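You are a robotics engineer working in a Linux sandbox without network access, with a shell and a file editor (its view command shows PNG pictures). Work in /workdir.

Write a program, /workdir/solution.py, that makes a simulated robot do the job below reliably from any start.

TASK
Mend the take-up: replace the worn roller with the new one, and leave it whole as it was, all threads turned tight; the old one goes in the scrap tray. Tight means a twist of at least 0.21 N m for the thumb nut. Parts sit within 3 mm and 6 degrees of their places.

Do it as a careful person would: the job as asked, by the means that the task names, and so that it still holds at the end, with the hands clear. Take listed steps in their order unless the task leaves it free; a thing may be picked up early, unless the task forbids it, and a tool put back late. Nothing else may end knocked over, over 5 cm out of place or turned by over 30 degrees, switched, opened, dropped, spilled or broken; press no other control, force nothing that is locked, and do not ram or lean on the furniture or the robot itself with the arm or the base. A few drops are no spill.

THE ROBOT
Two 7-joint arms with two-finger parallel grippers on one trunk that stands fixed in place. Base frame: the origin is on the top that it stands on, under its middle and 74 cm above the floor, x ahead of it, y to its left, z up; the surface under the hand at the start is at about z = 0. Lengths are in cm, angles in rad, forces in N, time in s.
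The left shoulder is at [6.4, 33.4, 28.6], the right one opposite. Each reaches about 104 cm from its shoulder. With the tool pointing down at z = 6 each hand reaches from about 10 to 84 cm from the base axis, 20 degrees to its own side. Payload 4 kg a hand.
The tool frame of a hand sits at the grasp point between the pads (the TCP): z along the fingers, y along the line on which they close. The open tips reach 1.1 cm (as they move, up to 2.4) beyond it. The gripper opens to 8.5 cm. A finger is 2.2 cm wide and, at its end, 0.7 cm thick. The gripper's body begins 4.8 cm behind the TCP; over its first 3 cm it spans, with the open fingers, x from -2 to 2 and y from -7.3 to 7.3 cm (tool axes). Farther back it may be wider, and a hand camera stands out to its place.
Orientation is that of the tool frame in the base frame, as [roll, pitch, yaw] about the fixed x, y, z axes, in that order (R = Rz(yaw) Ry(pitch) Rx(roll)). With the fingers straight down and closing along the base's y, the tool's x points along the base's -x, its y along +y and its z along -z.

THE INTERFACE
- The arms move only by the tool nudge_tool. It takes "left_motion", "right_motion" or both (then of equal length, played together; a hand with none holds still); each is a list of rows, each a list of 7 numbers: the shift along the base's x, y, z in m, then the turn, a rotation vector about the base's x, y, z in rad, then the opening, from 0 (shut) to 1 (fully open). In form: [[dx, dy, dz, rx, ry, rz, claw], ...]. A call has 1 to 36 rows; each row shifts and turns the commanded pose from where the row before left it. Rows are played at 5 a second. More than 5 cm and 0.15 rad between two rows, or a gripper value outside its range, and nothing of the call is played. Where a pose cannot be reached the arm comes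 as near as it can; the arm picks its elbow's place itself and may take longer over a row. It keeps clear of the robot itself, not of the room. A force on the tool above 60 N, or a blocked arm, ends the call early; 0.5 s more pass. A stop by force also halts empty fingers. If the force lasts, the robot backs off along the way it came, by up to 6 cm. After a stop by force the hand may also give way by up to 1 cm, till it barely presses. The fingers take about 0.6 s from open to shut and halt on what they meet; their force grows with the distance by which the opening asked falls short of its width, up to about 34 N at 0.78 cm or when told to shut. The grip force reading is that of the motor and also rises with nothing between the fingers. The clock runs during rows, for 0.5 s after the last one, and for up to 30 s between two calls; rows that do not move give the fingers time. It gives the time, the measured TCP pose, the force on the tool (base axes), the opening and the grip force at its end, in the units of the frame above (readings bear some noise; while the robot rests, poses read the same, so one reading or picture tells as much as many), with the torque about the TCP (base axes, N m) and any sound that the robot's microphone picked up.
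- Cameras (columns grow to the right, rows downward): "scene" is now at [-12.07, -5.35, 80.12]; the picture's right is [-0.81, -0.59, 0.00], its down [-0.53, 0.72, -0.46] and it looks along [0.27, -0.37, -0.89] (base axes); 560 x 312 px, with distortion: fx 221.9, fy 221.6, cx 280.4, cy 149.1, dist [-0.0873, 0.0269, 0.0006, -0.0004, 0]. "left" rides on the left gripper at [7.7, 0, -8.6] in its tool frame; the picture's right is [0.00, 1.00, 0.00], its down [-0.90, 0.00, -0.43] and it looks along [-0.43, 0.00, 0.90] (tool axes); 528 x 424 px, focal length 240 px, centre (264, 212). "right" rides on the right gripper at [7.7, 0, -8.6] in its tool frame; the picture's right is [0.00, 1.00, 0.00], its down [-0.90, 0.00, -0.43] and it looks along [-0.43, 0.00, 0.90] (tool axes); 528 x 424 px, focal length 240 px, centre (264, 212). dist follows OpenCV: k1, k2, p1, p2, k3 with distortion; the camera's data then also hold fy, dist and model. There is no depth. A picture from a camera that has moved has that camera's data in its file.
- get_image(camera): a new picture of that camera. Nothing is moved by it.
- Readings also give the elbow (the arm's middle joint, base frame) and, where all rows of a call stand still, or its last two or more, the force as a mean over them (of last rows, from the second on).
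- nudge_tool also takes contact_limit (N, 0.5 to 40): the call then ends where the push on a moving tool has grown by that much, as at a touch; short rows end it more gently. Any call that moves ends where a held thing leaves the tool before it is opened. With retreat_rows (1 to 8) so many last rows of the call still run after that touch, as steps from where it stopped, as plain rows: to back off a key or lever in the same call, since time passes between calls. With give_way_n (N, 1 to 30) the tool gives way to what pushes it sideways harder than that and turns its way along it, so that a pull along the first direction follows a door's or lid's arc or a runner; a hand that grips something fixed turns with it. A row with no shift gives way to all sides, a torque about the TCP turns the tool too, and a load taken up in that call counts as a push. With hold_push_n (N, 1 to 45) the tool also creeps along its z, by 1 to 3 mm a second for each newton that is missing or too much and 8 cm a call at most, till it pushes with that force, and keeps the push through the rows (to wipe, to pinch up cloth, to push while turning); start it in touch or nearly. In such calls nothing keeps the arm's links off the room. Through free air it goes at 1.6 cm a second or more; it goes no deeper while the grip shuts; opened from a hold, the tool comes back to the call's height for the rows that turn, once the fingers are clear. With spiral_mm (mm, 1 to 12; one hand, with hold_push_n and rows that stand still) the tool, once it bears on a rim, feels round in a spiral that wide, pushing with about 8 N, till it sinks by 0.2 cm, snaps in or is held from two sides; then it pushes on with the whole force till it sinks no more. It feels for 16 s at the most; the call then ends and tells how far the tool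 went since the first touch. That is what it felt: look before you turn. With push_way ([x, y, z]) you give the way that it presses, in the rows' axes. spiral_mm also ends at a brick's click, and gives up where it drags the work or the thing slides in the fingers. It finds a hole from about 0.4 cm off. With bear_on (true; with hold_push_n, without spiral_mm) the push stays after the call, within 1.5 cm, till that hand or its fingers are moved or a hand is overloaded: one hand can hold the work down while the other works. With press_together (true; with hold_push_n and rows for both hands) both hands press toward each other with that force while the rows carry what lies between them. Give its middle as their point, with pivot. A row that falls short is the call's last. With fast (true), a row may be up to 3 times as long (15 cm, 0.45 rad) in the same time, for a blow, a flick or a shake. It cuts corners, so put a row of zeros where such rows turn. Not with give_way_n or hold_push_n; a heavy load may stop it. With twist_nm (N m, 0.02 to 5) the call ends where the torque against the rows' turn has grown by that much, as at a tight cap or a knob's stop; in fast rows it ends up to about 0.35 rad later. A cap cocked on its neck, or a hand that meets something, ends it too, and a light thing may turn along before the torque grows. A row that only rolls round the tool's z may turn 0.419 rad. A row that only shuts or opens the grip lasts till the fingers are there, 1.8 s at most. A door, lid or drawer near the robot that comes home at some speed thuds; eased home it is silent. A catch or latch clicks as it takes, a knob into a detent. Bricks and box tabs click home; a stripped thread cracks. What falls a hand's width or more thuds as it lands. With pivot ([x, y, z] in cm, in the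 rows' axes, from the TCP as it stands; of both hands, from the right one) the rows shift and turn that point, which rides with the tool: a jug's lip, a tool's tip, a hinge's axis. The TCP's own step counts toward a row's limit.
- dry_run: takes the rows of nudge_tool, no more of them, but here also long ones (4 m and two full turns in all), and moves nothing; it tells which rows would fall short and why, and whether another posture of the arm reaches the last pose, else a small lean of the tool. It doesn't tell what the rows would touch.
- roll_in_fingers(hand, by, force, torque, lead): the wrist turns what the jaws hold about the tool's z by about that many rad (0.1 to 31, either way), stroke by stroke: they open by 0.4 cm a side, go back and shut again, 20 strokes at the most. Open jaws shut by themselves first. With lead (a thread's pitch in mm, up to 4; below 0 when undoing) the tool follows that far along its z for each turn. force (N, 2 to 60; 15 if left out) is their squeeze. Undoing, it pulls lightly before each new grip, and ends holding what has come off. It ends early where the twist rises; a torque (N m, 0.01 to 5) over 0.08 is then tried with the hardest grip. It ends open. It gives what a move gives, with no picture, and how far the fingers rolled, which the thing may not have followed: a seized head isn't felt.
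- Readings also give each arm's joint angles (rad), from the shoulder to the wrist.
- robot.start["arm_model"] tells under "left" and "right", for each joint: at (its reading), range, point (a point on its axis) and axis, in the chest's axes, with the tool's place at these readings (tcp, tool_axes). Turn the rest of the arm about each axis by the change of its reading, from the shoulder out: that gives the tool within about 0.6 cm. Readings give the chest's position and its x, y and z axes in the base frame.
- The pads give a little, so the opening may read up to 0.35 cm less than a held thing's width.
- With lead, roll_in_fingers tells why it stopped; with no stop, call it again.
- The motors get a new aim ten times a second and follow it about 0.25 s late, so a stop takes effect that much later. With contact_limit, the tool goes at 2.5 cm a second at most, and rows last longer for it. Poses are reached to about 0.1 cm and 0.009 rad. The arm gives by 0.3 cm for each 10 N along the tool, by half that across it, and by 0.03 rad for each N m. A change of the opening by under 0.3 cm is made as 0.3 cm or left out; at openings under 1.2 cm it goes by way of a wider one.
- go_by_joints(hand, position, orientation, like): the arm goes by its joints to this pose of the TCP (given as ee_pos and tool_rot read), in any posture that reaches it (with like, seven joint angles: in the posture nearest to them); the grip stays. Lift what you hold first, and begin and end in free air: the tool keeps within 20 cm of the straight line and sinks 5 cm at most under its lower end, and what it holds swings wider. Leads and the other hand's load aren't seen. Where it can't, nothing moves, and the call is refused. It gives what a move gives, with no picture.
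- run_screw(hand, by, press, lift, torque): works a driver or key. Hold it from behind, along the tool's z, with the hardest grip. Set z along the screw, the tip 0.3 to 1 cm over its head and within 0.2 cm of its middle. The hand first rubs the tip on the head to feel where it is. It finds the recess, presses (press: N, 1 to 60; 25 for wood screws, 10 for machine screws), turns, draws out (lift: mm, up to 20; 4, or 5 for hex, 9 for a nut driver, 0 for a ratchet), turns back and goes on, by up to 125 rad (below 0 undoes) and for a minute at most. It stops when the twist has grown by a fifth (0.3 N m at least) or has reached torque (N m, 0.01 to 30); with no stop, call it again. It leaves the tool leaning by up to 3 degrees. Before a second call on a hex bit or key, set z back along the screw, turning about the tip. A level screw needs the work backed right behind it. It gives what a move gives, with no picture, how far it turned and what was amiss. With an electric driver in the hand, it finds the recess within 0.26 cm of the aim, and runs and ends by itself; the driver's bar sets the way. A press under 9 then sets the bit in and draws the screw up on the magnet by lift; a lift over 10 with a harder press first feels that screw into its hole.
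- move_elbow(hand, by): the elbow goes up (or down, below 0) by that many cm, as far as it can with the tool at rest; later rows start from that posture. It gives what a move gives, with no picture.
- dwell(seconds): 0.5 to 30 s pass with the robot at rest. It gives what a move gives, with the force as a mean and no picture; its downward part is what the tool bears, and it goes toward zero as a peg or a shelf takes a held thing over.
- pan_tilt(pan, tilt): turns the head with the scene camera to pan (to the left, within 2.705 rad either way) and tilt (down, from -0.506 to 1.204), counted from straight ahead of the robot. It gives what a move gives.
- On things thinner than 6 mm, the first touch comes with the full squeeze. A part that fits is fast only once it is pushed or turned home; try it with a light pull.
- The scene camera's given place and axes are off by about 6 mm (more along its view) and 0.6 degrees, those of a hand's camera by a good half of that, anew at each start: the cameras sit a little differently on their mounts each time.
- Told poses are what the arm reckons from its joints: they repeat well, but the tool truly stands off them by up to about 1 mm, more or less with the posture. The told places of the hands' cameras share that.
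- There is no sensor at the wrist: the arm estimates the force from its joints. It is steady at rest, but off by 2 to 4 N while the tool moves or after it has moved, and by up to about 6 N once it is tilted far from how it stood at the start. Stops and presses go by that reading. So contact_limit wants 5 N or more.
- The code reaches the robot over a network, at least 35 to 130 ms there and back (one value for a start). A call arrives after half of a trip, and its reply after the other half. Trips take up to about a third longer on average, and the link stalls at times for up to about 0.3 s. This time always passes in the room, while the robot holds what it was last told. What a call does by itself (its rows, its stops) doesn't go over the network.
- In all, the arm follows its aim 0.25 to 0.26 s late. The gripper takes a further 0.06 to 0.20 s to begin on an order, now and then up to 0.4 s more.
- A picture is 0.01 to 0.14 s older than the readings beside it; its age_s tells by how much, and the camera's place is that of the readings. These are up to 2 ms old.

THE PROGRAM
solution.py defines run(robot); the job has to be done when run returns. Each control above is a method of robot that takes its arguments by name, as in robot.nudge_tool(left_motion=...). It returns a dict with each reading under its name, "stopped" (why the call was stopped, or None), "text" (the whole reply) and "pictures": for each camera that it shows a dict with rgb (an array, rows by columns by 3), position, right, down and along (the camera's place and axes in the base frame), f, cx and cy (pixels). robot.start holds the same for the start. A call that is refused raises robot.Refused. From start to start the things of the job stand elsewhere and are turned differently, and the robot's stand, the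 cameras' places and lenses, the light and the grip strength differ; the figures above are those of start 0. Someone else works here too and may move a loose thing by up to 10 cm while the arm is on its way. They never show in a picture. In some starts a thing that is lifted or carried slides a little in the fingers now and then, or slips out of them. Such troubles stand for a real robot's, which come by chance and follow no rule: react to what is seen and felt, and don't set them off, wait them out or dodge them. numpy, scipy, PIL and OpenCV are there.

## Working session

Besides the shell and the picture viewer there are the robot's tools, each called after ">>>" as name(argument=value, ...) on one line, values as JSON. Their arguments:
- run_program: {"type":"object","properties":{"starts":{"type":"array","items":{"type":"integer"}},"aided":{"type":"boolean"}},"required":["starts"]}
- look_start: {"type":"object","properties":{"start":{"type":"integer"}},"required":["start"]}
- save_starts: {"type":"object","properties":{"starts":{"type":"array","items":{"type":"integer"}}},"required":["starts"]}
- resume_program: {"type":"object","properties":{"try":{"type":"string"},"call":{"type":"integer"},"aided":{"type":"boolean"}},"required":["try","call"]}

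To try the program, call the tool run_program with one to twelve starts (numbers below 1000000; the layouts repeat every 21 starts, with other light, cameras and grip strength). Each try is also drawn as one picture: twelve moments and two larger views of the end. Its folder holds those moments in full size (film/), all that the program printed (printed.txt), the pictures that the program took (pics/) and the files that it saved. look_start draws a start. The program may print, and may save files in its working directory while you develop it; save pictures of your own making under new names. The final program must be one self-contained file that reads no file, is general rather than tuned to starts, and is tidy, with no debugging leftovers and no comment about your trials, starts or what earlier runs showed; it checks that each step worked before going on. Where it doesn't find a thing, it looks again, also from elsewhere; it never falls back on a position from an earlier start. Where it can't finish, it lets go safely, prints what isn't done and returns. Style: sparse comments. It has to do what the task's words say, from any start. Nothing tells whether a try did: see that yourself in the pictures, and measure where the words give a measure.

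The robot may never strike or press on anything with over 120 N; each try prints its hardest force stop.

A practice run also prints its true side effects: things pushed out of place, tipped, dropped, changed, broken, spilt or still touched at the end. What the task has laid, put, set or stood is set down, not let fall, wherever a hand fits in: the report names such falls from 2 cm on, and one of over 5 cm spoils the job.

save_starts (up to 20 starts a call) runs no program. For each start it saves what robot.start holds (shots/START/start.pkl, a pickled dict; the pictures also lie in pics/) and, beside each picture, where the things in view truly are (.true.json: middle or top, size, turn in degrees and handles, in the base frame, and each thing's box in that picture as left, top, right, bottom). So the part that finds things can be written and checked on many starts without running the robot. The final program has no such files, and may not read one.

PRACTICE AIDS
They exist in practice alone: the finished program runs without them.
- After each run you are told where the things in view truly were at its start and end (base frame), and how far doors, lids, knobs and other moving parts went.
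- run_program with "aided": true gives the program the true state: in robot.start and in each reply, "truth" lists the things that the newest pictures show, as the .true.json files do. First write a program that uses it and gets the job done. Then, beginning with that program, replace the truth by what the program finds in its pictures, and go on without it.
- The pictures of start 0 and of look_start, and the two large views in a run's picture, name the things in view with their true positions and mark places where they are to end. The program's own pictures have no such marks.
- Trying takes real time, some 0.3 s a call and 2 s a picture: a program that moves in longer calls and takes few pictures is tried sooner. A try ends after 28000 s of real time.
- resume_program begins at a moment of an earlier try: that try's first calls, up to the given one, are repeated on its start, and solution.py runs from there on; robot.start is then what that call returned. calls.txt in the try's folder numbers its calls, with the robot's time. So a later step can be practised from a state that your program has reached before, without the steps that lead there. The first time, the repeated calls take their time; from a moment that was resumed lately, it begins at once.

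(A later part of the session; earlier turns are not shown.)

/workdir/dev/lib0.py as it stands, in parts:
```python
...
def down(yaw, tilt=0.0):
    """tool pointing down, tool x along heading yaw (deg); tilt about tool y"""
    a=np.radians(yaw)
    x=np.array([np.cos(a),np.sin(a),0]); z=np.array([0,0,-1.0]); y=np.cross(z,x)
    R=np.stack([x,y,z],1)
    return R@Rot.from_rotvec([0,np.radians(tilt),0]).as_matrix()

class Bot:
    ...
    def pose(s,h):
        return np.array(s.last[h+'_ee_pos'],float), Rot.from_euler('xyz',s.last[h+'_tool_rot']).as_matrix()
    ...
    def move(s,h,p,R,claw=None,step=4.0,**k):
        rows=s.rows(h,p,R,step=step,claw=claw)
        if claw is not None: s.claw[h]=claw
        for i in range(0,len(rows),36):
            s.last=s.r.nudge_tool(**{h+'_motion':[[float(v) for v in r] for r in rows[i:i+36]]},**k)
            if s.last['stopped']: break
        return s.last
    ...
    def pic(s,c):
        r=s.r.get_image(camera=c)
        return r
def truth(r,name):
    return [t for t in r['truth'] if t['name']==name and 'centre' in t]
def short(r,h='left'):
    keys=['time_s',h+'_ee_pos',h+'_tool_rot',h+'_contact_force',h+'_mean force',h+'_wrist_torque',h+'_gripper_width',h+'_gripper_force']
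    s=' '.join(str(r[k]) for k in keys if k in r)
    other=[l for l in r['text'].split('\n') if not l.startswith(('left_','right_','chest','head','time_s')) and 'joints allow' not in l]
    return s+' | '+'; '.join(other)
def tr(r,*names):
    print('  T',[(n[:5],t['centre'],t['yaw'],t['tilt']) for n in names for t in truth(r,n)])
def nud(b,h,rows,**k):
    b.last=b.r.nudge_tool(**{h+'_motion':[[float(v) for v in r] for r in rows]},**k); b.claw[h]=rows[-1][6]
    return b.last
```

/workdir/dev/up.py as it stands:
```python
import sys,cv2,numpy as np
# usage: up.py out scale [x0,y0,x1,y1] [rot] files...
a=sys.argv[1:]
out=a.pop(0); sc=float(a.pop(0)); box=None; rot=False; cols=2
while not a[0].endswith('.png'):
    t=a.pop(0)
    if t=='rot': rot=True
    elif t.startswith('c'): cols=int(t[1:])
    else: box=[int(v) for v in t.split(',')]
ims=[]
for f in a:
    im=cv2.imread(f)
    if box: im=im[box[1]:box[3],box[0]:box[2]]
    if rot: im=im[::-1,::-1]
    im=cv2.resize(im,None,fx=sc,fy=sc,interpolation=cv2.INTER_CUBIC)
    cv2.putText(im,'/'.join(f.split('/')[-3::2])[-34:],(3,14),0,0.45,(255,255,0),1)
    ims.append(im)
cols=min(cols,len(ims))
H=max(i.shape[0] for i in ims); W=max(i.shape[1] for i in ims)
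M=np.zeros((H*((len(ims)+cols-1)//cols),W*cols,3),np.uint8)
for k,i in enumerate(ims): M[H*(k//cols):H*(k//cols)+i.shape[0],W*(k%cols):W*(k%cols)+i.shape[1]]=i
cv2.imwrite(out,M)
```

```bash
cd /workdir; sed -n 18,50p runs/008_start0/calls.txt | tr '\n' ';'
cat > dev/e4.py <<'EOF'
def run(robot):
    b=Bot(robot); h='left'
    print(short(b.last))
    # at call 24: nut was turned by 1.25 turns; turn it back in small steps
    o=0.5; a=np.pi/8
    for k in range(4):
        rows=[[0,0,-0.0015/16,0,0,-a,0]]*4+[[0,0,0,0,0,0,0],[0,0,0,0,0,0,o]]+[[0,0,0,0,0,a,o]]*4+[[0,0,0,0,0,0,o],[0,0,0,0,0,0,0]]
        print(short(nud(b,h,rows,fast=True)))
    r=b.pic(h); tr(r,'thumb nut','take-up frame')
    print(short(nud(b,h,[[0,0,0,0,0,-0.12,0]]*10)))
    for i in range(20):
        print(short(nud(b,h,[[0,0,0,0,0,-0.05,0]]+[[0]*7]*2)))
        if i%3==2: r=b.pic(h); tr(r,'thumb nut','take-up frame')
EOF
cat dev/lib0.py dev/e4.py > solution.py
```

```text
18 20.7 s nudge_tool;19 21.5 s nudge_tool;20 22.3 s nudge_tool;21 23.1 s nudge_tool;22 24.5 s nudge_tool;23 32.2 s nudge_tool;24 39.7 s nudge_tool;25 39.8 s get_image;26 47.5 s nudge_tool;27 55.2 s nudge_tool;28 55.3 s get_image;29 62.9 s nudge_tool;30 71.0 s nudge_tool;31 71.0 s get_image;32 78.7 s nudge_tool;33 87.5 s nudge_tool;34 87.6 s get_image;35 96.2 s nudge_tool;36 103.9 s nudge_tool;37 104.0 s get_image;38 111.5 s nudge_tool;39 119.1 s nudge_tool;40 119.2 s get_image;41 126.7 s nudge_tool;42 134.4 s nudge_tool;43 134.5 s get_image;44 142.1 s nudge_tool;45 149.6 s nudge_tool;46 149.7 s get_image;47 157.3 s nudge_tool;48 165.2 s nudge_tool;49 165.2 s get_image;50 172.8 s nudge_tool;
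```

>>> resume_program(try="runs/008_start0", call=24, aided=true)

```text
start 0: the program ran to its end; ended at 86 s after 32 calls; force stops 0; side effects: wj knob is still touched; picture: runs/009_start0/film.png
truly, at the start (base frame, cm): take-up frame middle [11.8, -16.6, 6.5], turned -62.0 degrees; new roller middle [35.6, -47.1, 2.1], turned -80.0 degrees; steel roller middle [11.8, -16.6, 7.9], turned -62.0 degrees; bridge bar middle [11.8, -16.6, 10.7], turned -62.0 degrees; thumb nut middle [8.3, -10.0, 12.4], turned -62.0 degrees; thumb nut middle [15.2, -23.3, 12.4], turned -62.0 degrees; worn roller middle [11.8, -16.6, 3.7], turned -62.0 degrees; scrap tray top [47.2, -39.0, 0.4], turned -45.0 degrees; take-up leaflet middle [46.7, -7.3, 13.3], turned -41.0 degrees; scrap tray middle [47.2, -39.0, 1.4], turned -45.0 degrees
truly, at the end (base frame, cm): take-up frame middle [11.8, -16.6, 6.5], turned -62.0 degrees; new roller middle [35.6, -47.1, 2.1], turned -80.0 degrees; steel roller middle [11.8, -16.6, 7.9], turned -62.0 degrees; bridge bar middle [11.8, -16.6, 10.7], turned -62.0 degrees; thumb nut middle [8.3, -10.0, 12.4], turned -62.0 degrees; thumb nut middle [15.2, -23.3, 12.4], turned -85.0 degrees; worn roller middle [11.8, -16.6, 3.7], turned -62.0 degrees; scrap tray top [47.2, -39.0, 0.4], turned -45.0 degrees; take-up leaflet middle [46.7, -7.3, 13.3], turned -41.0 degrees; scrap tray middle [47.2, -39.0, 1.4], turned -45.0 degrees
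[2.64, -2.07, 0.88] [-0.22, 0.5, -0.11] 3.16 33.7 | 
69.1 [15.39, -23.31, 13.8] [3.138, 0.0, -0.23] [2.1, -1.9, 1.0] [1.96, -1.88, 0.96] [-0.3, 0.25, -0.14] 3.16 33.6 | 
  T [('thumb', [8.3, -10.0, 12.4], -62.0, 0), ('thumb', [15.2, -23.3, 12.4], -59.0, 0), ('take-', [11.8, -16.7, 6.5], -62.0, 0)]
70.3 [15.39, -23.31, 13.79] [3.136, 0.0, -0.278] [0.9, -3.0, 1.2] [0.93, -3.02, 1.14] [-0.16, 0.22, 0.08] 3.16 34.0 | 
71.5 [15.39, -23.31, 13.79] [3.136, 0.0, -0.332] [1.8, -2.7, -0.1] [1.63, -2.7, -0.04] [-0.17, 0.22, -0.07] 3.16 34.1 | 
72.7 [15.39, -23.32, 13.79] [3.137, 0.0, -0.378] [1.4, -2.5, 0.1] [1.43, -2.54, -0.01] [-0.01, 0.23, -0.24] 3.16 33.7 | 
  T [('thumb', [8.3, -10.0, 12.4], -62.0, 0), ('thumb', [15.2, -23.3, 12.4], -67.0, 0), ('take-', [11.8, -16.7, 6.5], -62.0, 0)]
74.2 [15.39, -23.32, 13.79] [3.135, 0.0, -0.427] [1.3, -2.1, 0.2] [1.2, -2.28, 0.28] [-0.07, 0.12, -0.03] 3.16 33.7 | 
75.3 [15.39, -23.33, 13.79] [3.134, 0.002, -0.477] [0.8, -1.9, 0.1] [1.05, -2.26, -0.13] [0.03, 0.1, -0.03] 3.16 34.0 | 
76.5 [15.38, -23.33, 13.79] [3.136, -0.002, -0.527] [2.2, -2.2, 0.4] [1.68, -2.51, 0.5] [-0.13, 0.34, 0.13] 3.16 33.5 | 
  T [('thumb', [8.3, -10.0, 12.4], -62.0, 0), ('thumb', [15.2, -23.3, 12.4], -75.0, 0), ('take-', [11.8, -16.7, 6.5], -62.0, 0)]
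77.8 [15.38, -23.35, 13.78] [3.138, 0.0, -0.578] [1.8, -1.7, 1.0] [1.62, -2.03, 1.06] [-0.57, 0.16, 0.14] 3.16 33.8 | 
79.0 [15.37, -23.35, 13.78] [3.136, -0.004, -0.62] [2.4, -1.9, 1.3] [2.17, -1.91, 1.35] [-0.59, 0.15, 0.02] 3.16 33.6 | 
80.2 [15.34, -23.33, 13.78] [3.138, 0.0, -0.669] [2.0, -0.8, 1.6] [1.91, -1.55, 1.26] [-0.35, 0.06, 0.25] 3.16 33.9 | 
  T [('thumb', [8.3, -10.0, 12.4], -62.0, 0), ('thumb', [15.2, -23.3, 12.4], -82.0, 0), ('take-', [11.8, -16.7, 6.5], -62.0, 0)]
81.6 [15.28, -23.29, 13.77] [3.138, 0.002, -0.724] [0.2, -1.8, 1.6] [0.39, -3.44, 1.77] [-0.19, 0.27, 0.09] 3.16 33.4 | 
82.8 [15.26, -23.27, 13.77] [3.138, 0.004, -0.777] [-1.0, -2.1, 2.1] [-0.7, -1.82, 2.07] [0.09, 0.13, 0.14] 3.16 33.7 | 
84.0 [15.3, -23.3, 13.77] [3.138, 0.002, -0.82] [-1.8, -2.3, 1.8] [-1.56, -2.59, 1.36] [-0.13, 0.09, 0.3] 3.12 33.5 | 
  T [('thumb', [8.3, -10.0, 12.4], -62.0, 0), ('thumb', [15.2, -23.3, 12.4], -82.0, 0), ('take-', [11.8, -16.6, 6.5], -62.0, 0)]
85.2 [15.33, -23.34, 13.77] [3.137, 0.002, -0.869] [-0.6, -3.5, 1.5] [-0.91, -2.67, 1.6] [-0.27, 0.22, 0.17] 3.12 33.4 | 
86.4 [15.31, -23.31, 13.77] [3.136, 0.0, -0.918] [-1.9, -3.0, 2.0] [-1.67, -3.14, 2.03] [-0.49, 0.22, 0.39] 3.12 33.1 |
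```

```bash
cd /workdir; d=$(ls -d runs/* | tail -1); head -c 2600 $d/printed.txt
```

```text
39.7 [15.31, -23.29, 13.93] [3.14, 0.009, 1.27] [-1.3, -0.6, 1.1] [-0.17, 0.19, -0.03] 3.16 33.6 | 
44.2 [15.32, -23.25, 13.93] [3.14, 0.007, 1.27] [0.7, 0.0, 1.0] [0.72, -0.19, 1.04] [-0.25, 0.1, -0.26] 3.16 34.3 | 
49.4 [15.3, -23.21, 13.79] [3.14, 0.005, 1.27] [0.1, 0.9, 2.2] [0.17, 0.9, 2.14] [-0.12, 0.32, -0.2] 3.16 33.8 | 
54.8 [15.33, -23.25, 13.9] [3.14, 0.007, 1.267] [0.7, 1.2, 2.5] [0.91, 0.6, 0.83] [-0.19, 0.35, -0.06] 3.16 33.7 | 
59.1 [15.33, -23.21, 13.8] [3.137, 0.002, 1.272] [0.7, 0.1, 1.0] [0.37, 0.18, 0.85] [-0.15, 0.41, 0.06] 3.16 33.7 | 
  T [('thumb', [8.3, -10.0, 12.4], -62.0, 0), ('thumb', [15.2, -23.3, 12.4], 27.0, 0), ('take-', [11.8, -16.7, 6.5], -62.0, 0)]
61.8 [15.39, -23.28, 13.8] [3.138, 0.0, 0.066] [1.0, -1.3, 0.8] [0.07, 0.15, -0.06] 3.16 34.0 | 
63.0 [15.39, -23.28, 13.8] [3.138, 0.0, 0.018] [1.3, -1.8, 0.8] [1.37, -1.84, 0.86] [-0.06, 0.21, 0.02] 3.16 33.6 | 
64.2 [15.39, -23.29, 13.8] [3.138, 0.0, -0.033] [1.5, -1.9, 0.8] [1.63, -1.86, 0.82] [-0.08, 0.2, -0.17] 3.16 33.9 | 
65.4 [15.39, -23.29, 13.8] [3.138, 0.0, -0.078] [2.0, -2.1, 0.5] [1.98, -2.06, 0.48] [-0.16, 0.24, -0.17] 3.16 34.1 | 
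  T [('thumb', [8.3, -10.0, 12.4], -62.0, 0), ('thumb', [15.2, -23.3, 12.4], -50.0, 0), ('take-', [11.8, -16.7, 6.5], -62.0, 0)]
66.7 [15.39, -23.29, 13.8] [3.138, 0.0, -0.129] [2.1, -1.8, 0.8] [2.03, -1.89, 0.82] [-0.1, 0.32, -0.14] 3.16 33.5 | 
67.9 [15.39, -23.3, 13.8] [3.138, -0.002, -0.185] [2.7, -2.0, 0.9] [2.64, -2.07, 0.88] [-0.22, 0.5, -0.11] 3.16 33.7 | 
69.1 [15.39, -23.31, 13.8] [3.138, 0.0, -0.23] [2.1, -1.9, 1.0] [1.96, -1.88, 0.96] [-0.3, 0.25, -0.14] 3.16 33.6 | 
  T [('thumb', [8.3, -10.0, 12.4], -62.0, 0), ('thumb', [15.2, -23.3, 12.4], -59.0, 0), ('take-', [11.8, -16.7, 6.5], -62.0, 0)]
70.3 [15.39, -23.31, 13.79] [3.136, 0.0, -0.278] [0.9, -3.0, 1.2] [0.93, -3.02, 1.14] [-0.16, 0.22, 0.08] 3.16 34.0 | 
71.5 [15.39, -23.31, 13.79] [3.136, 0.0, -0.332] [1.8, -2.7, -0.1] [1.63, -2.7, -0.04] [-0.17, 0.22, -0.07] 3.16 34.1 | 
72.7 [15.39, -23.32, 13.79] [3.137, 0.0, -0.378] [1.4, -2.5, 0.1] [1.43, -2.54, -0.01] [-0.01, 0.23, -0.24] 3.16 33.7 | 
  T [('thumb', [8.3, -10.0, 12.4], -62.0, 0), ('thumb', [15.2, -23.3, 12.4], -67.0, 0), ('take-', [11.8, -16.7, 6.5], -62.0, 0)]
74.2 [15.39, -23.32, 13.79] [3.135, 0.0, -0.427] [1.3, -2.1, 0.2] [1.2, -2.28, 0.28] [-0.07, 0.12, -0.03] 3.16 33.7 | 
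75.3 [15.39, -23.33, 13.79] [3.134, 0.002, -0.477] [0.8, -1.9, 0.1] [1.05, -2.26, -0.13] [0.03, 0.1, -0.03] 3.16 34.0 | 
76.5 [15.38, -23.33, 13.79] [3.136, -0.002, -0.527] [2.2, -2.2, 0.4] [1.68, -2.51, 0.5] [-0.13, 0.34, 0.13] 3.16 3
```

```bash
cd /workdir; sed -n 22,42p runs/009_start0/calls.txt | tr '\n' ';'
cat > dev/e4.py <<'EOF'
def run(robot):
    b=Bot(robot); h='left'
    o=0.5; a=np.pi/8
    def T():
        r=b.pic(h); return [(t['yaw']) for t in truth(r,'thumb nut')+truth(r,'take-up frame')]
    print(short(nud(b,h,[[0,0,0,0,0,0,o]]+[[0,0,0,0,0,a,o]]*3+[[0,0,0,0,0,0,o],[0,0,0,0,0,0,0],[0]*7])))
    for i in range(40):
        r=nud(b,h,[[0,0,0,0,0,-0.05,0]]+[[0]*7]*1)
        print(round(np.degrees(r['left_tool_rot'][2]),1),r['left_wrist_torque'][2],r['left_gripper_width'],short(r).split('|')[1],T() if i%4==3 else '')
EOF
cat dev/lib0.py dev/e4.py > solution.py
```

```text
22 24.5 s nudge_tool;23 32.2 s nudge_tool;24 39.7 s nudge_tool;25 44.2 s nudge_tool;26 49.4 s nudge_tool;27 54.8 s nudge_tool;28 59.1 s nudge_tool;29 59.2 s get_image;30 61.8 s nudge_tool;31 63.0 s nudge_tool;32 64.2 s nudge_tool;33 65.4 s nudge_tool;34 65.5 s get_image;35 66.7 s nudge_tool;36 67.9 s nudge_tool;37 69.1 s nudge_tool;38 69.2 s get_image;39 70.3 s nudge_tool;40 71.5 s nudge_tool;41 72.7 s nudge_tool;42 72.8 s get_image;
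```

>>> resume_program(try="runs/009_start0", call=34, aided=true)

```text
start 0: the program ran to its end; ended at 110 s after 51 calls; force stops 0; side effects: wj knob is still touched; picture: runs/010_start0/film.png
truly, at the start (base frame, cm): take-up frame middle [11.8, -16.6, 6.5], turned -62.0 degrees; new roller middle [35.6, -47.1, 2.1], turned -80.0 degrees; steel roller middle [11.8, -16.6, 7.9], turned -62.0 degrees; bridge bar middle [11.8, -16.6, 10.7], turned -62.0 degrees; thumb nut middle [8.3, -10.0, 12.4], turned -62.0 degrees; thumb nut middle [15.2, -23.3, 12.4], turned -62.0 degrees; worn roller middle [11.8, -16.6, 3.7], turned -62.0 degrees; scrap tray top [47.2, -39.0, 0.4], turned -45.0 degrees; take-up leaflet middle [46.7, -7.3, 13.3], turned -41.0 degrees; scrap tray middle [47.2, -39.0, 1.4], turned -45.0 degrees
truly, at the end (base frame, cm): take-up frame middle [11.8, -16.6, 6.5], turned -62.0 degrees; new roller middle [35.6, -47.1, 2.1], turned -80.0 degrees; steel roller middle [11.8, -16.6, 7.9], turned -62.0 degrees; bridge bar middle [11.8, -16.6, 10.7], turned -62.0 degrees; thumb nut middle [8.3, -10.0, 12.4], turned -62.0 degrees; thumb nut middle [15.2, -23.3, 12.4], turned -95.0 degrees; worn roller middle [11.8, -16.6, 3.7], turned -62.0 degrees; scrap tray top [47.2, -39.0, 0.4], turned -45.0 degrees; take-up leaflet middle [46.7, -7.3, 13.3], turned -41.0 degrees; scrap tray middle [47.2, -39.0, 1.4], turned -45.0 degrees
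68.8 [15.31, -23.28, 13.88] [3.141, 0.0, 1.101] [0.0, -0.5, 1.8] [0.3, 0.13, 1.66] [-0.28, 0.21, -0.06] 3.16 33.2 | 
60.3 -0.05 3.16   
57.2 -0.11 3.16   
54.3 -0.08 3.16   
51.6 0.09 3.16   [-62.0, -62.0, -62.0]
48.6 0.03 3.16   
45.9 0.16 3.16   
43.1 -0.08 3.16   
40.4 0.08 3.16   [-62.0, -73.0, -62.0]
37.3 0.02 3.16   
34.9 0.04 3.21   
31.9 0.2 3.16   
29.1 0.25 3.16   [-62.0, -83.0, -62.0]
26.2 0.02 3.16   
23.5 0.05 3.16   
20.8 0.3 3.16   
17.9 0.24 3.12   [-62.0, -85.0, -62.0]
15.0 0.52 3.12   
12.2 0.39 3.12   
9.5 0.3 3.12   
6.8 0.52 3.16   [-62.0, -91.0, -62.0]
3.5 0.31 3.16   
0.7 0.5 3.16   
-2.4 0.35 3.16   
-5.2 0.22 3.16   [-62.0, -92.0, -62.0]
-8.0 -0.15 3.16   
-11.0 0.05 3.16   
-13.7 0.1 3.12   
-16.4 0.23 3.16   [-62.0, -93.0, -62.0]
-19.1 0.37 3.16   
-22.4 0.24 3.16   
-25.0 0.16 3.16   
-28.3 0.2 3.16   [-62.0, -93.0, -62.0]
-31.1 0.15 3.16   
-33.9 0.16 3.16   
-36.6 0.04 3.12   
-39.3 0.19 3.12   [-62.0, -94.0, -62.0]
-42.0 0.37 3.16   
-45.3 0.39 3.16   
-47.9 -0.03 3.16   
-51.0 0.23 3.16   [-62.0, -95.0, -62.0]
```

```bash
cd /workdir; cat > dev/e5.py <<'EOF'
def run(robot):
    b=Bot(robot); h='left'; b.claw[h]=0
    c=np.array([11.77,-16.65,0]); yaw=-62
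    u=np.array([np.cos(np.radians(yaw)),np.sin(np.radians(yaw)),0]); v=np.array([-u[1],u[0],0]); z=np.array([0,0,1.])
    def P(r): print(short(r))
    def pic(tag,*names):
        r=b.pic(h); print('PIC',tag); 
        if names: tr(r,*names)
    o=0.5; a=np.pi/8
    p,R=b.pose(h)
    P(b.move(h,p+z*3,R,step=1)); pic('nut up','thumb nut')
    q=np.array([27,-26,0.])
    P(b.move(h,q+z*17,down(yaw+135))); P(b.move(h,q+z*4,down(yaw+135)))
    P(b.move(h,q+z*2.0,down(yaw+135),step=0.2,contact_limit=5))
    P(nud(b,h,[[0,0,0,0,0,0,0.55]])); P(b.move(h,q+z*8,down(yaw+135))); pic('nut on table','thumb nut')
    b.move(h,q+z*20,down(yaw+135))
    N=c-u*7.5
    P(b.move(h,N+z*20,down(yaw+45))); pic('stud')
    P(b.move(h,N+z*14,down(yaw+45),step=2,claw=0.5))
    for k in range(13):
        rows=[[0,0,0,0,0,0,0]]+[[0,0,0.0015/16,0,0,a,0]]*4+[[0,0,0,0,0,0,0],[0,0,0,0,0,0,o]]+[[0,0,0,0,0,-a,o]]*4+[[0,0,0,0,0,0,o]]
        r=nud(b,h,rows*2,fast=True)
    P(r); P(nud(b,h,[[0]*7]))
    p,R=b.pose(h)
    P(b.move(h,p+z*3,R,step=1)); pic('nut up','thumb nut')
    q=np.array([20,-3,0.])
    P(b.move(h,q+z*17,down(yaw+45))); P(b.move(h,q+z*4,down(yaw+45)))
    P(b.move(h,q+z*2.0,down(yaw+45),step=0.2,contact_limit=5))
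    P(nud(b,h,[[0,0,0,0,0,0,0.55]])); P(b.move(h,q+z*8,down(yaw+45))); pic('nut on table','thumb nut')
    b.move(h,q+z*20,down(yaw+45))
    b.move(h,c+z*20,down(yaw+90),claw=1); pic('bar')
    b.move(h,c+v*3+z*15,down(yaw+90),claw=1); pic('bar')
    b.move(h,c+z*20,down(yaw),claw=0.55); pic('bar')
    P(b.move(h,c+z*12.6,down(yaw),step=2)); P(nud(b,h,[[0]*7])); pic('bar held')
    P(b.move(h,c+z*16,down(yaw),step=1)); pic('bar up','bridge bar')
    q=np.array([33,-33,0.])
    P(b.move(h,q+z*17,down(-40))); P(b.move(h,q+z*4,down(-40)))
    P(b.move(h,q+z*2.0,down(-40),step=0.2,contact_limit=5))
    P(nud(b,h,[[0,0,0,0,0,0,0.55]])); P(b.move(h,q+z*12,down(-40))); pic('bar on table','bridge bar')
    b.move(h,q+z*22,down(-40))
    b.move(h,c+z*20,down(yaw),claw=1); pic('steel')
    b.move(h,c+z*18,down(yaw+90),claw=1); pic('steel')
    b.move(h,c+z*14-v*5+u*5,down(yaw+90),claw=1); pic('steel')
EOF
cat dev/lib0.py dev/e5.py > solution.py
```

```text
(no output)
```

>>> resume_program(try="runs/008_start0", call=41, aided=true)

```text
start 0: the program ran to its end; ended at 282 s after 59 calls; force stops 0; side effects: none; picture: runs/011_start0/film.png
truly, at the start (base frame, cm): take-up frame middle [11.8, -16.6, 6.5], turned -62.0 degrees; new roller middle [35.6, -47.1, 2.1], turned -80.0 degrees; steel roller middle [11.8, -16.6, 7.9], turned -62.0 degrees; bridge bar middle [11.8, -16.6, 10.7], turned -62.0 degrees; thumb nut middle [8.3, -10.0, 12.4], turned -62.0 degrees; thumb nut middle [15.2, -23.3, 12.4], turned -62.0 degrees; worn roller middle [11.8, -16.6, 3.7], turned -62.0 degrees; scrap tray top [47.2, -39.0, 0.4], turned -45.0 degrees; take-up leaflet middle [46.7, -7.3, 13.3], turned -41.0 degrees; scrap tray middle [47.2, -39.0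, 1.4], turned -45.0 degrees
truly, at the end (base frame, cm): take-up frame middle [11.8, -16.7, 6.5], turned -63.0 degrees; new roller middle [35.5, -47.2, 2.1], turned -79.0 degrees; steel roller middle [11.8, -16.7, 7.9], turned -63.0 degrees; bridge bar middle [32.9, -34.4, 0.6], turned -45.0 degrees; thumb nut middle [20.1, -3.0, 1.1], turned 130.0 degrees; thumb nut middle [27.5, -25.2, 1.4], turned 135.0 degrees; worn roller middle [11.8, -16.7, 3.7], turned -63.0 degrees; scrap tray top [47.4, -39.0, 0.4], turned -45.0 degrees; scrap tray middle [47.4, -39.0, 1.4], turned -45.0 degrees; take-up leaflet middle [46.7, -7.3, 13.3], turned -41.0 degrees
, 20.03] [-3.135, 0.003, -0.3] [1.0, -0.2, 0.5] [0.11, 0.25, -0.22] 4.72 0.0 | 
PIC stud
142.7 [8.16, -10.12, 14.01] [-3.136, 0.002, -0.289] [-0.1, 0.5, 2.4] [-0.28, 0.04, -0.16] 4.2 0.1 | 
242.9 [8.19, -10.08, 15.05] [3.136, 0.002, -0.293] [0.1, 0.0, 1.0] [-0.01, 0.09, -0.17] 4.24 0.1 | 
244.1 [8.24, -10.04, 15.06] [3.142, 0.002, -0.292] [0.8, 2.7, 1.5] [0.5, 1.56, 1.21] [0.01, 0.14, -0.16] 3.12 33.9 | 
245.5 [8.15, -10.1, 18.08] [3.138, 0.002, -0.291] [0.8, 0.4, -0.6] [-0.07, 0.28, -0.08] 3.12 33.8 | 
PIC nut up
  T [('thumb', [8.2, -10.1, 16.1], 130.0, 0)]
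247.0 [20.03, -2.94, 16.92] [-3.14, -0.002, -0.293] [-0.2, 0.6, 1.4] [-0.23, 0.2, 0.0] 3.12 33.4 | 
248.4 [19.94, -3.06, 4.03] [-3.137, 0.002, -0.304] [1.1, 1.3, 2.7] [-0.4, 0.21, -0.12] 3.12 33.5 | 
250.6 [20.07, -3.02, 3.03] [-3.138, 0.002, -0.295] [0.2, 0.7, 3.5] [0.04, 0.25, -0.06] 3.12 33.9 | stopped in row 8 (left hand): the force on the tool changed by as much as was asked; the commanded pose now lies on the row's line, as far along as the tool got
251.6 [20.07, -3.02, 3.03] [-3.138, 0.002, -0.295] [0.2, 0.5, 2.8] [0.18, 0.48, 2.9] [0.04, 0.26, -0.06] 4.72 0.1 | 
252.6 [19.96, -2.98, 8.09] [3.133, -0.002, -0.293] [0.3, 0.6, 0.5] [-0.06, 0.32, -0.26] 4.72 0.1 | 
PIC nut on table
  T [('thumb', [20.1, -3.0, 1.1], 130.0, 0)]
PIC bar
PIC bar
PIC bar
261.3 [11.7, -16.66, 12.5] [3.142, 0.0, -1.084] [-0.2, 1.5, 2.5] [-0.27, 0.06, -0.08] 4.72 0.1 | 
262.5 [11.73, -16.66, 12.54] [3.142, -0.002, -1.082] [0.3, 1.8, 2.3] [-0.02, 1.53, 2.19] [-0.27, -0.16, -0.16] 3.0 34.0 | 
PIC bar held
264.0 [11.74, -16.62, 16.02] [3.14, -0.002, -1.082] [0.6, 0.1, -2.5] [-0.05, 0.33, 0.08] 3.0 34.2 | 
PIC bar up
  T [('bridg', [11.7, -16.7, 14.2], -62.0, 0)]
267.1 [32.94, -32.82, 16.92] [3.14, -0.007, -0.696] [0.3, 0.8, 0.6] [-0.08, 0.39, -0.05] 3.0 33.9 | 
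268.6 [33.15, -33.24, 4.9] [-3.14, 0.003, -0.697] [-1.7, 2.9, 10.9] [-0.19, 0.09, -0.1] 3.0 34.1 | 
270.0 [33.19, -33.28, 4.92] [-3.138, 0.001, -0.698] [-0.5, 1.3, 1.5] [-0.37, -0.1, -0.13] 3.0 33.5 | stopped in row 4 (left hand): the force on the tool changed by as much as was asked; the commanded pose now lies on the row's line, as far along as the tool got
271.0 [33.14, -33.21, 4.93] [-3.138, 0.001, -0.698] [-0.1, 0.6, 1.3] [-0.11, 0.85, 1.38] [-0.16, 0.01, -0.14] 4.72 0.0 | 
272.0 [32.98, -33.1, 12.01] [3.142, 0.003, -0.698] [0.9, 0.1, 1.5] [-0.03, 0.34, -0.18] 4.72 0.1 | 
PIC bar on table
  T [('bridg', [32.9, -34.4, 0.6], -45.0, 0)]
PIC steel
PIC steel
PIC steel
```

```bash
cd /workdir; d=$(ls -d runs/* | tail -1); head -c 2000 $d/printed.txt; ls $d/pics/*.png | tr '\n' ' '; tail -1 $d/calls.txt
```

```text
129.2 [15.32, -23.19, 17.85] [3.139, 0.004, 1.271] [0.0, 0.8, 0.1] [-0.24, 0.13, -0.16] 3.12 33.7 | 
PIC nut up
  T [('thumb', [8.3, -10.0, 12.4], -62.0, 0), ('thumb', [15.2, -23.3, 16.1], -141.0, 0)]
130.8 [27.07, -26.04, 17.02] [-3.14, 0.0, 1.272] [-0.4, 1.0, 1.0] [-0.09, -0.03, -0.15] 3.12 33.9 | 
132.2 [26.92, -26.04, 4.06] [-3.14, 0.002, 1.271] [0.7, 0.6, 0.8] [-0.24, 0.1, -0.03] 3.12 33.7 | 
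134.4 [27.01, -26.01, 2.82] [3.14, -0.003, 1.279] [1.4, 0.4, 2.3] [-0.2, 0.5, -0.04] 3.12 34.0 | stopped in row 8 (left hand): the force on the tool changed by as much as was asked; the commanded pose now lies on the row's line, as far along as the tool got
135.6 [27.01, -26.0, 2.82] [3.14, -0.003, 1.279] [1.6, 0.5, 2.1] [1.5, 0.4, 2.16] [-0.19, 0.5, -0.03] 4.72 0.1 | 
136.6 [26.93, -25.93, 7.95] [3.14, -0.002, 1.271] [1.6, 1.2, 0.6] [-0.08, 0.44, -0.25] 4.72 0.1 | 
PIC nut on table
  T [('thumb', [8.3, -10.0, 12.4], -62.0, 0), ('thumb', [26.9, -26.1, 1.1], -140.0, 0)]
141.2 [8.35, -9.92, 20.03] [-3.135, 0.003, -0.3] [1.0, -0.2, 0.5] [0.11, 0.25, -0.22] 4.72 0.0 | 
PIC stud
142.7 [8.16, -10.12, 14.01] [-3.136, 0.002, -0.289] [-0.1, 0.5, 2.4] [-0.28, 0.04, -0.16] 4.2 0.1 | 
242.9 [8.19, -10.08, 15.05] [3.136, 0.002, -0.293] [0.1, 0.0, 1.0] [-0.01, 0.09, -0.17] 4.24 0.1 | 
244.1 [8.24, -10.04, 15.06] [3.142, 0.002, -0.292] [0.8, 2.7, 1.5] [0.5, 1.56, 1.21] [0.01, 0.14, -0.16] 3.12 33.9 | 
245.5 [8.15, -10.1, 18.08] [3.138, 0.002, -0.291] [0.8, 0.4, -0.6] [-0.07, 0.28, -0.08] 3.12 33.8 | 
PIC nut up
  T [('thumb', [8.2, -10.1, 16.1], 130.0, 0)]
247.0 [20.03, -2.94, 16.92] [-3.14, -0.002, -0.293] [-0.2, 0.6, 1.4] [-0.23, 0.2, 0.0] 3.12 33.4 | 
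248.4 [19.94, -3.06, 4.03] [-3.137, 0.002, -0.304] [1.1, 1.3, 2.7] [-0.4, 0.21, -0.12] 3.12 33.5 | 
250.6 [20.07, -3.02, 3.03] [-3.138, 0.002, -0.295] [0.2, 0.7, 3.5] [0.04, 0.25, -0.06] 3.12 33.9 | stopped in row 8 (left hand): the force on the tool changed by as much as was asked; the commanded pose now lies on the row's line, as far aruns/011_start0/pics/063_left.png runs/011_start0/pics/070_left.png runs/011_start0/pics/073_left.png runs/011_start0/pics/098_left.png runs/011_start0/pics/104_left.png runs/011_start0/pics/107_left.png runs/011_start0/pics/110_left.png runs/011_start0/pics/112_left.png runs/011_start0/pics/115_left.png runs/011_start0/pics/117_left.png runs/011_start0/pics/124_left.png runs/011_start0/pics/127_left.png runs/011_start0/pics/129_left.png runs/011_start0/pics/131_left.png 100 282.3 s get_image
```

```bash
cd /workdir; d=runs/011_start0/pics; python3 dev/up.py /tmp/a.png 2 c3 rot 130,120,400,380 $d/063_left.png $d/070_left.png $d/073_left.png $d/115_left.png $d/117_left.png $d/124_left.png; python3 dev/up.py /tmp/b.png 2 c2 rot 40,60,490,360 $d/110_left.png $d/127_left.png $d/129_left.png $d/131_left.png
```

```text
(no output)
```

View /tmp/a.png

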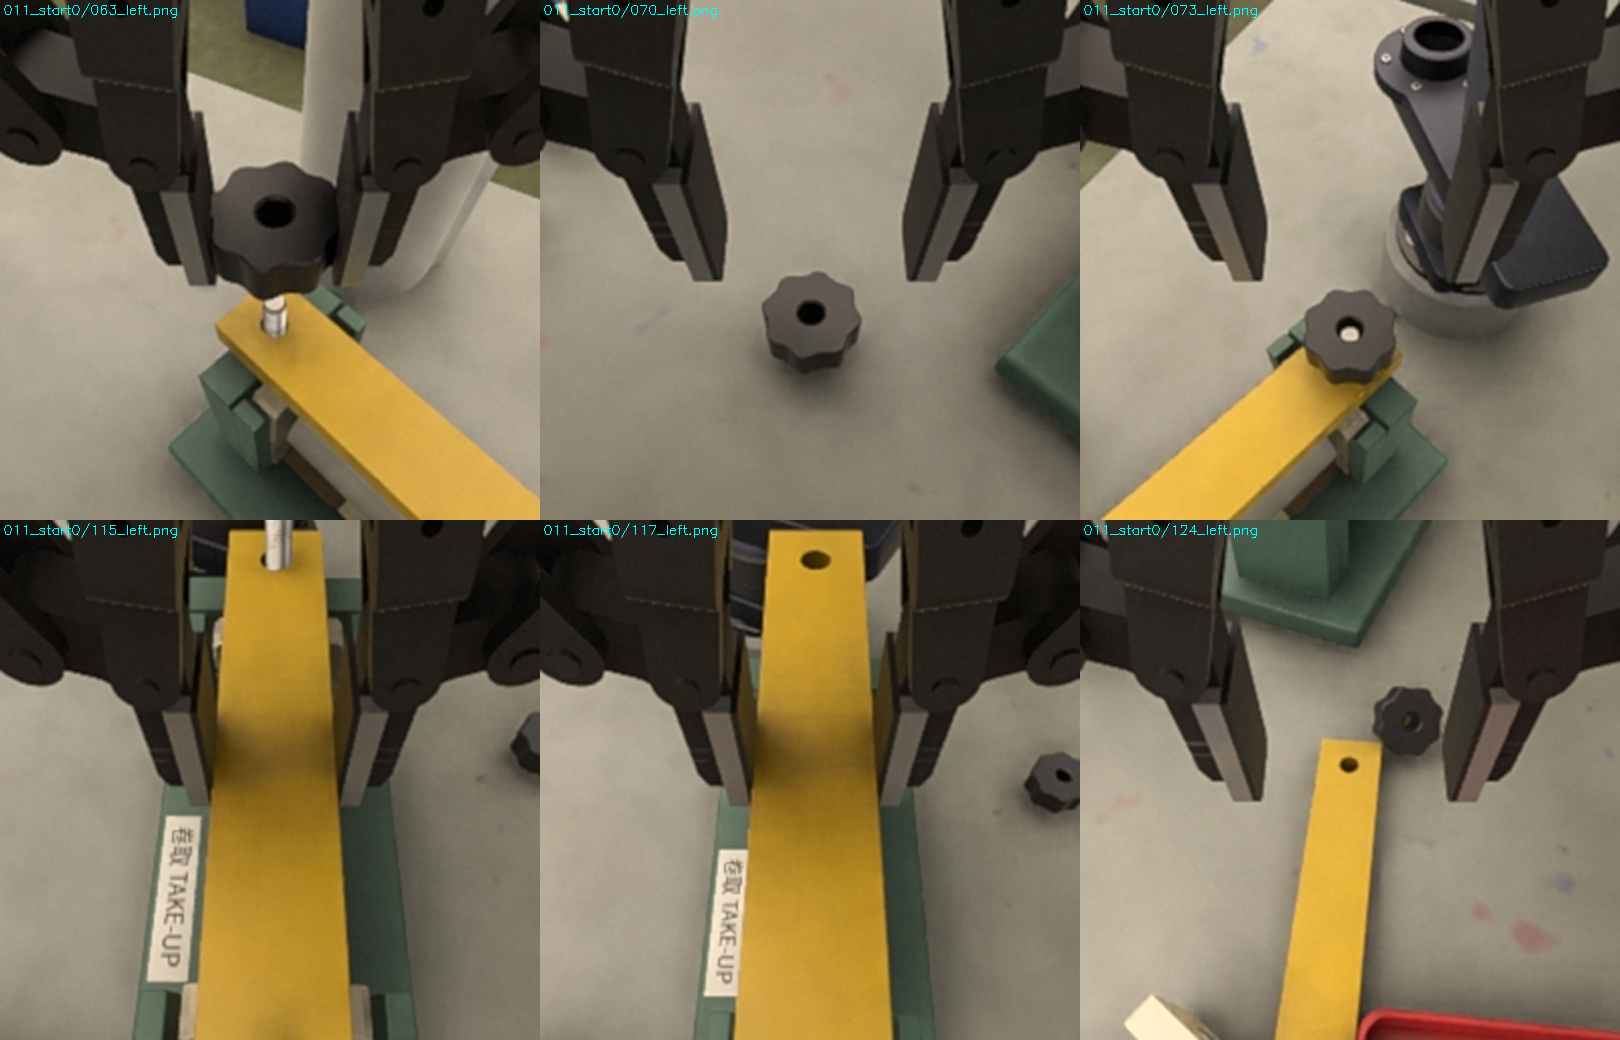

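View /tmp/b.png

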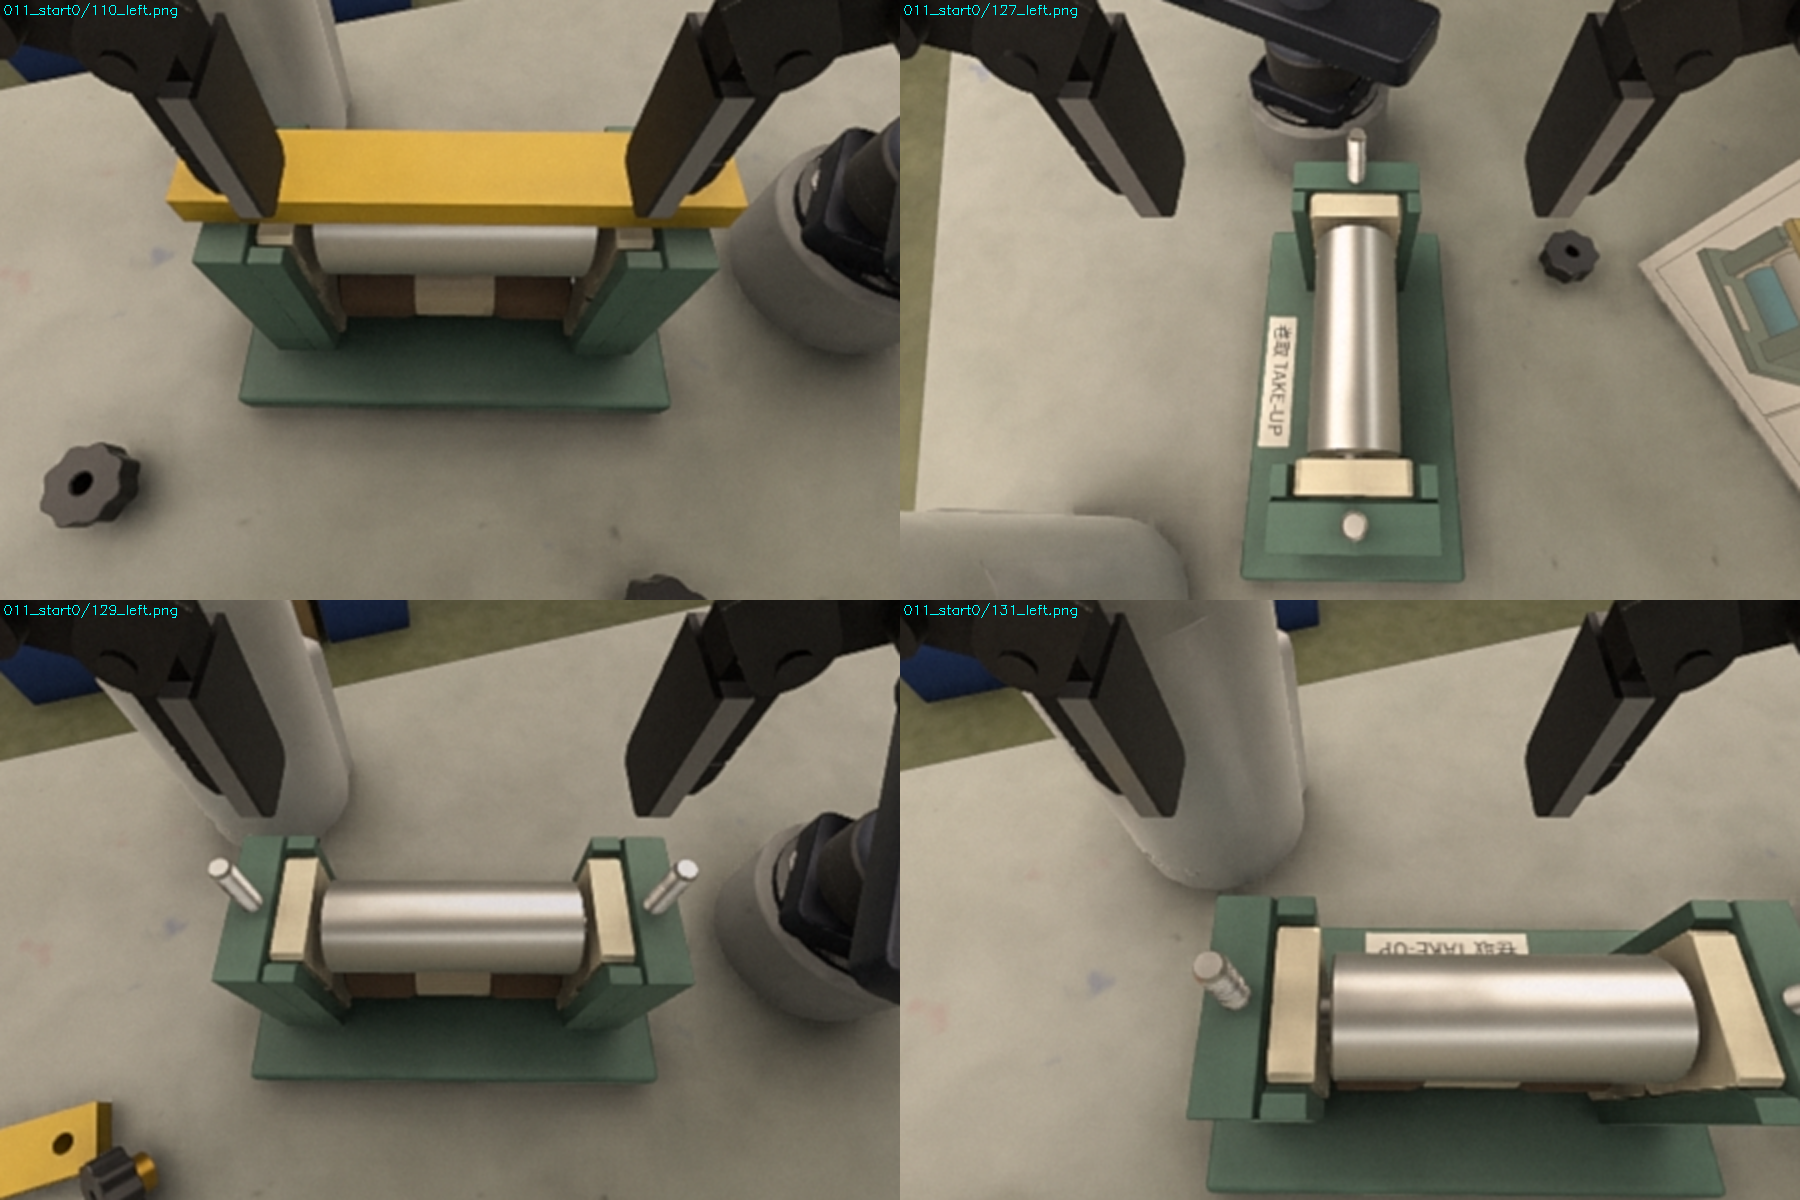

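```bash
cd /workdir; cat > dev/e6.py <<'EOF'
def run(robot):
    b=Bot(robot); h='left'; b.claw[h]=1
    c=np.array([11.77,-16.67,0]); yaw=-62.5
    u=np.array([np.cos(np.radians(yaw)),np.sin(np.radians(yaw)),0]); v=np.array([-u[1],u[0],0]); z=np.array([0,0,1.])
    def P(r,t=''): print(t,short(r)[:230])
    def pic(tag,*names):
        r=b.pic(h); print('PIC',tag); 
        if names: tr(r,*names)
    p,R=b.pose(h)
    b.move(h,p+z*6,R)
    b.move(h,c+z*20,down(yaw),claw=0.7)
    P(b.move(h,c+z*9.2,down(yaw),step=1,contact_limit=8)); P(nud(b,h,[[0]*7])); pic('steel held','steel roller')
    P(b.move(h,c+z*13.6,down(yaw),step=1)); pic('steel up','steel roller')
    P(b.move(h,c+z*18,down(yaw),step=1)); pic('steel up','steel roller')
    q=np.array([26,-15,0.])
    P(b.move(h,q+z*18,down(-55))); P(b.move(h,q+z*4.2,down(-55)))
    P(b.move(h,q+z*2.6,down(-55),step=0.2,contact_limit=5))
    P(nud(b,h,[[0,0,0,0,0,0,0.7]])); P(b.move(h,q+z*12,down(-55))); pic('steel on table','steel roller')
    b.move(h,q+z*22,down(-55))
    b.move(h,c+z*20,down(yaw)); pic('worn')
    P(b.move(h,c+z*10,down(yaw)))
    P(b.move(h,c+z*4.8,down(yaw),step=0.3,contact_limit=6),'untilted'); pic('worn low')
    P(b.move(h,c+z*10,down(yaw)))
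    P(b.move(h,c+z*10+u*0.5,down(yaw,15)))
    P(b.move(h,c+z*4.8+u*0.5,down(yaw,15),step=0.3,contact_limit=6),'tilt+15'); pic('worn low')
    P(b.move(h,c+z*10+u*0.5,down(yaw,15)))
    P(b.move(h,c+z*10+u*0.5,down(yaw,-15)))
    P(b.move(h,c+z*4.8+u*0.5,down(yaw,-15),step=0.3,contact_limit=6),'tilt-15'); pic('worn low')
    P(b.move(h,c+z*22,down(yaw,-15)))
    P(b.move(h,[25,-15,30],down(0,0)))
    P(b.move('right',[28,-42,30],down(180,0)))
    P(b.move('right',[28,-42,30],down(270,-50))); b.pic('right')
    P(b.move(h,[25,-15,30],down(-90,0))); b.pic('right')
    tr(b.pic('scene'),'take-up frame')
EOF
cat dev/lib0.py dev/e6.py > solution.py
```

```text
(no output)
```

>>> resume_program(try="runs/011_start0", call=100, aided=true)

```text
start 0: the program ran to its end; ended at 339 s after 37 calls; force stops 0; side effects: none; picture: runs/012_start0/film.png
truly, at the start (base frame, cm): take-up frame middle [11.8, -16.6, 6.5], turned -62.0 degrees; new roller middle [35.6, -47.1, 2.1], turned -80.0 degrees; steel roller middle [11.8, -16.6, 7.9], turned -62.0 degrees; bridge bar middle [11.8, -16.6, 10.7], turned -62.0 degrees; thumb nut middle [8.3, -10.0, 12.4], turned -62.0 degrees; thumb nut middle [15.2, -23.3, 12.4], turned -62.0 degrees; worn roller middle [11.8, -16.6, 3.7], turned -62.0 degrees; scrap tray top [47.2, -39.0, 0.4], turned -45.0 degrees; take-up leaflet middle [46.7, -7.3, 13.3], turned -41.0 degrees; scrap tray middle [47.2, -39.0, 1.4], turned -45.0 degrees
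truly, at the end (base frame, cm): take-up frame middle [11.8, -16.7, 6.5], turned -63.0 degrees; new roller middle [35.5, -47.2, 2.1], turned -79.0 degrees; steel roller middle [25.9, -15.0, 2.1], turned -55.0 degrees; bridge bar middle [32.9, -34.4, 0.6], turned -45.0 degrees; thumb nut middle [20.1, -3.0, 1.1], turned 130.0 degrees; thumb nut middle [27.5, -25.2, 1.4], turned 135.0 degrees; worn roller middle [11.8, -16.7, 3.7], turned -63.0 degrees; scrap tray top [47.4, -39.0, 0.4], turned -45.0 degrees; take-up leaflet middle [46.7, -7.3, 13.3], turned -41.0 degrees; scrap tray middle [47.4, -39.0, 1.4], turned -45.0 degrees
-62.0, 0)]
 294.3 [11.79, -16.61, 13.59] [-3.14, 0.0, -1.087] [-0.1, -0.6, -3.8] [-0.04, 0.11, -0.21] 3.79 33.4 | 
PIC steel up
  T [('steel', [11.7, -16.6, 12.2], -62.0, 0)]
 296.2 [11.8, -16.75, 18.07] [3.136, 0.0, -1.096] [0.9, 1.5, -3.8] [-0.22, 0.25, -0.12] 3.79 33.5 | 
PIC steel up
  T [('steel', [11.7, -16.7, 16.7], -63.0, 0)]
 297.6 [26.01, -14.95, 17.91] [-3.14, 0.004, -0.962] [0.5, -0.3, -2.4] [-0.18, 0.35, -0.24] 3.79 33.8 | 
 299.0 [26.01, -14.98, 4.15] [3.14, -0.002, -0.96] [-0.2, 1.0, -2.0] [-0.19, 0.09, 0.1] 3.79 33.5 | 
 301.0 [25.96, -15.03, 3.47] [3.14, -0.002, -0.96] [0.9, 0.5, -1.2] [-0.12, 0.37, -0.07] 3.77 34.0 | stopped in row 7 (left hand): the force on the tool changed by as much as was asked; the commanded pose now lies on the row's line
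 302.0 [25.98, -15.04, 3.5] [3.14, -0.004, -0.96] [0.9, 1.1, 2.0] [0.84, 1.05, 1.48] [-0.18, 0.17, -0.05] 6.01 0.0 | 
 303.3 [26.03, -14.93, 11.93] [3.14, 0.002, -0.953] [0.3, 0.6, -0.4] [-0.18, 0.06, -0.26] 6.01 0.1 | 
PIC steel on table
  T [('steel', [25.9, -15.0, 2.1], -55.0, 0)]
PIC worn
 309.0 [11.79, -16.71, 10.05] [-3.14, 0.002, -1.089] [0.6, 0.9, 0.8] [-0.38, 0.26, 0.09] 6.01 0.1 | 
untilted 313.2 [11.84, -16.7, 4.78] [-3.14, 0.002, -1.098] [0.8, 0.1, 2.0] [-0.1, 0.14, -0.12] 6.01 0.2 | 
PIC worn low
 315.0 [11.68, -16.69, 9.95] [3.136, 0.002, -1.089] [0.3, 1.5, 1.3] [-0.32, 0.22, -0.06] 6.01 0.1 | 
 316.1 [11.96, -17.07, 10.08] [-3.138, -0.267, -1.087] [-0.1, 0.6, 1.8] [-0.18, 0.05, -0.18] 6.01 0.0 | 
tilt+15 320.3 [11.99, -17.08, 4.84] [3.137, -0.255, -1.092] [-0.2, -1.0, 4.3] [0.08, 0.29, -0.18] 6.01 0.0 | 
PIC worn low
 321.4 [12.02, -17.09, 10.03] [-3.141, -0.263, -1.093] [0.6, 0.7, 1.2] [-0.01, 0.27, -0.25] 6.01 0.1 | 
 322.9 [12.05, -17.19, 9.96] [-3.138, 0.258, -1.092] [0.5, -0.3, 1.5] [-0.03, 0.09, -0.08] 6.01 0.2 | 
tilt-15 327.1 [12.03, -17.14, 4.67] [3.14, 0.265, -1.087] [1.5, 0.3, 2.1] [-0.28, 0.31, 0.02] 6.01 0.0 | 
PIC worn low
 329.1 [11.78, -16.71, 22.2] [3.136, 0.255, -1.094] [0.5, 0.3, -0.5] [-0.17, 0.14, -0.19] 6.01 0.0 | 
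 331.4 [24.96, -15.05, 29.95] [-3.14, 0.007, 0.004] [-1.2, 1.4, 0.4] [-0.32, -0.06, -0.09] 6.01 0.1 | 
 332.8 [24.99, -15.05, 29.9] [-3.14, 0.007, 0.002] [-0.9, 1.2, 0.6] [-0.35, 0.01, -0.15] 6.01 0.2 | 
 336.0 [24.99, -15.05, 29.91] [-3.14, 0.007, 0.002] [-0.8, 1.1, 0.6] [-0.34, 0.01, -0.14] 6.01 0.2 | 
 339.1 [24.98, -15.01, 30.0] [-3.138, 0.002, -1.576] [0.9, 0.3, 1.4] [-0.11, 0.23, -0.11] 6.01 0.1 | 
  T [('take-', [11.8, -16.7, 6.5], -63.0, 0)]
```

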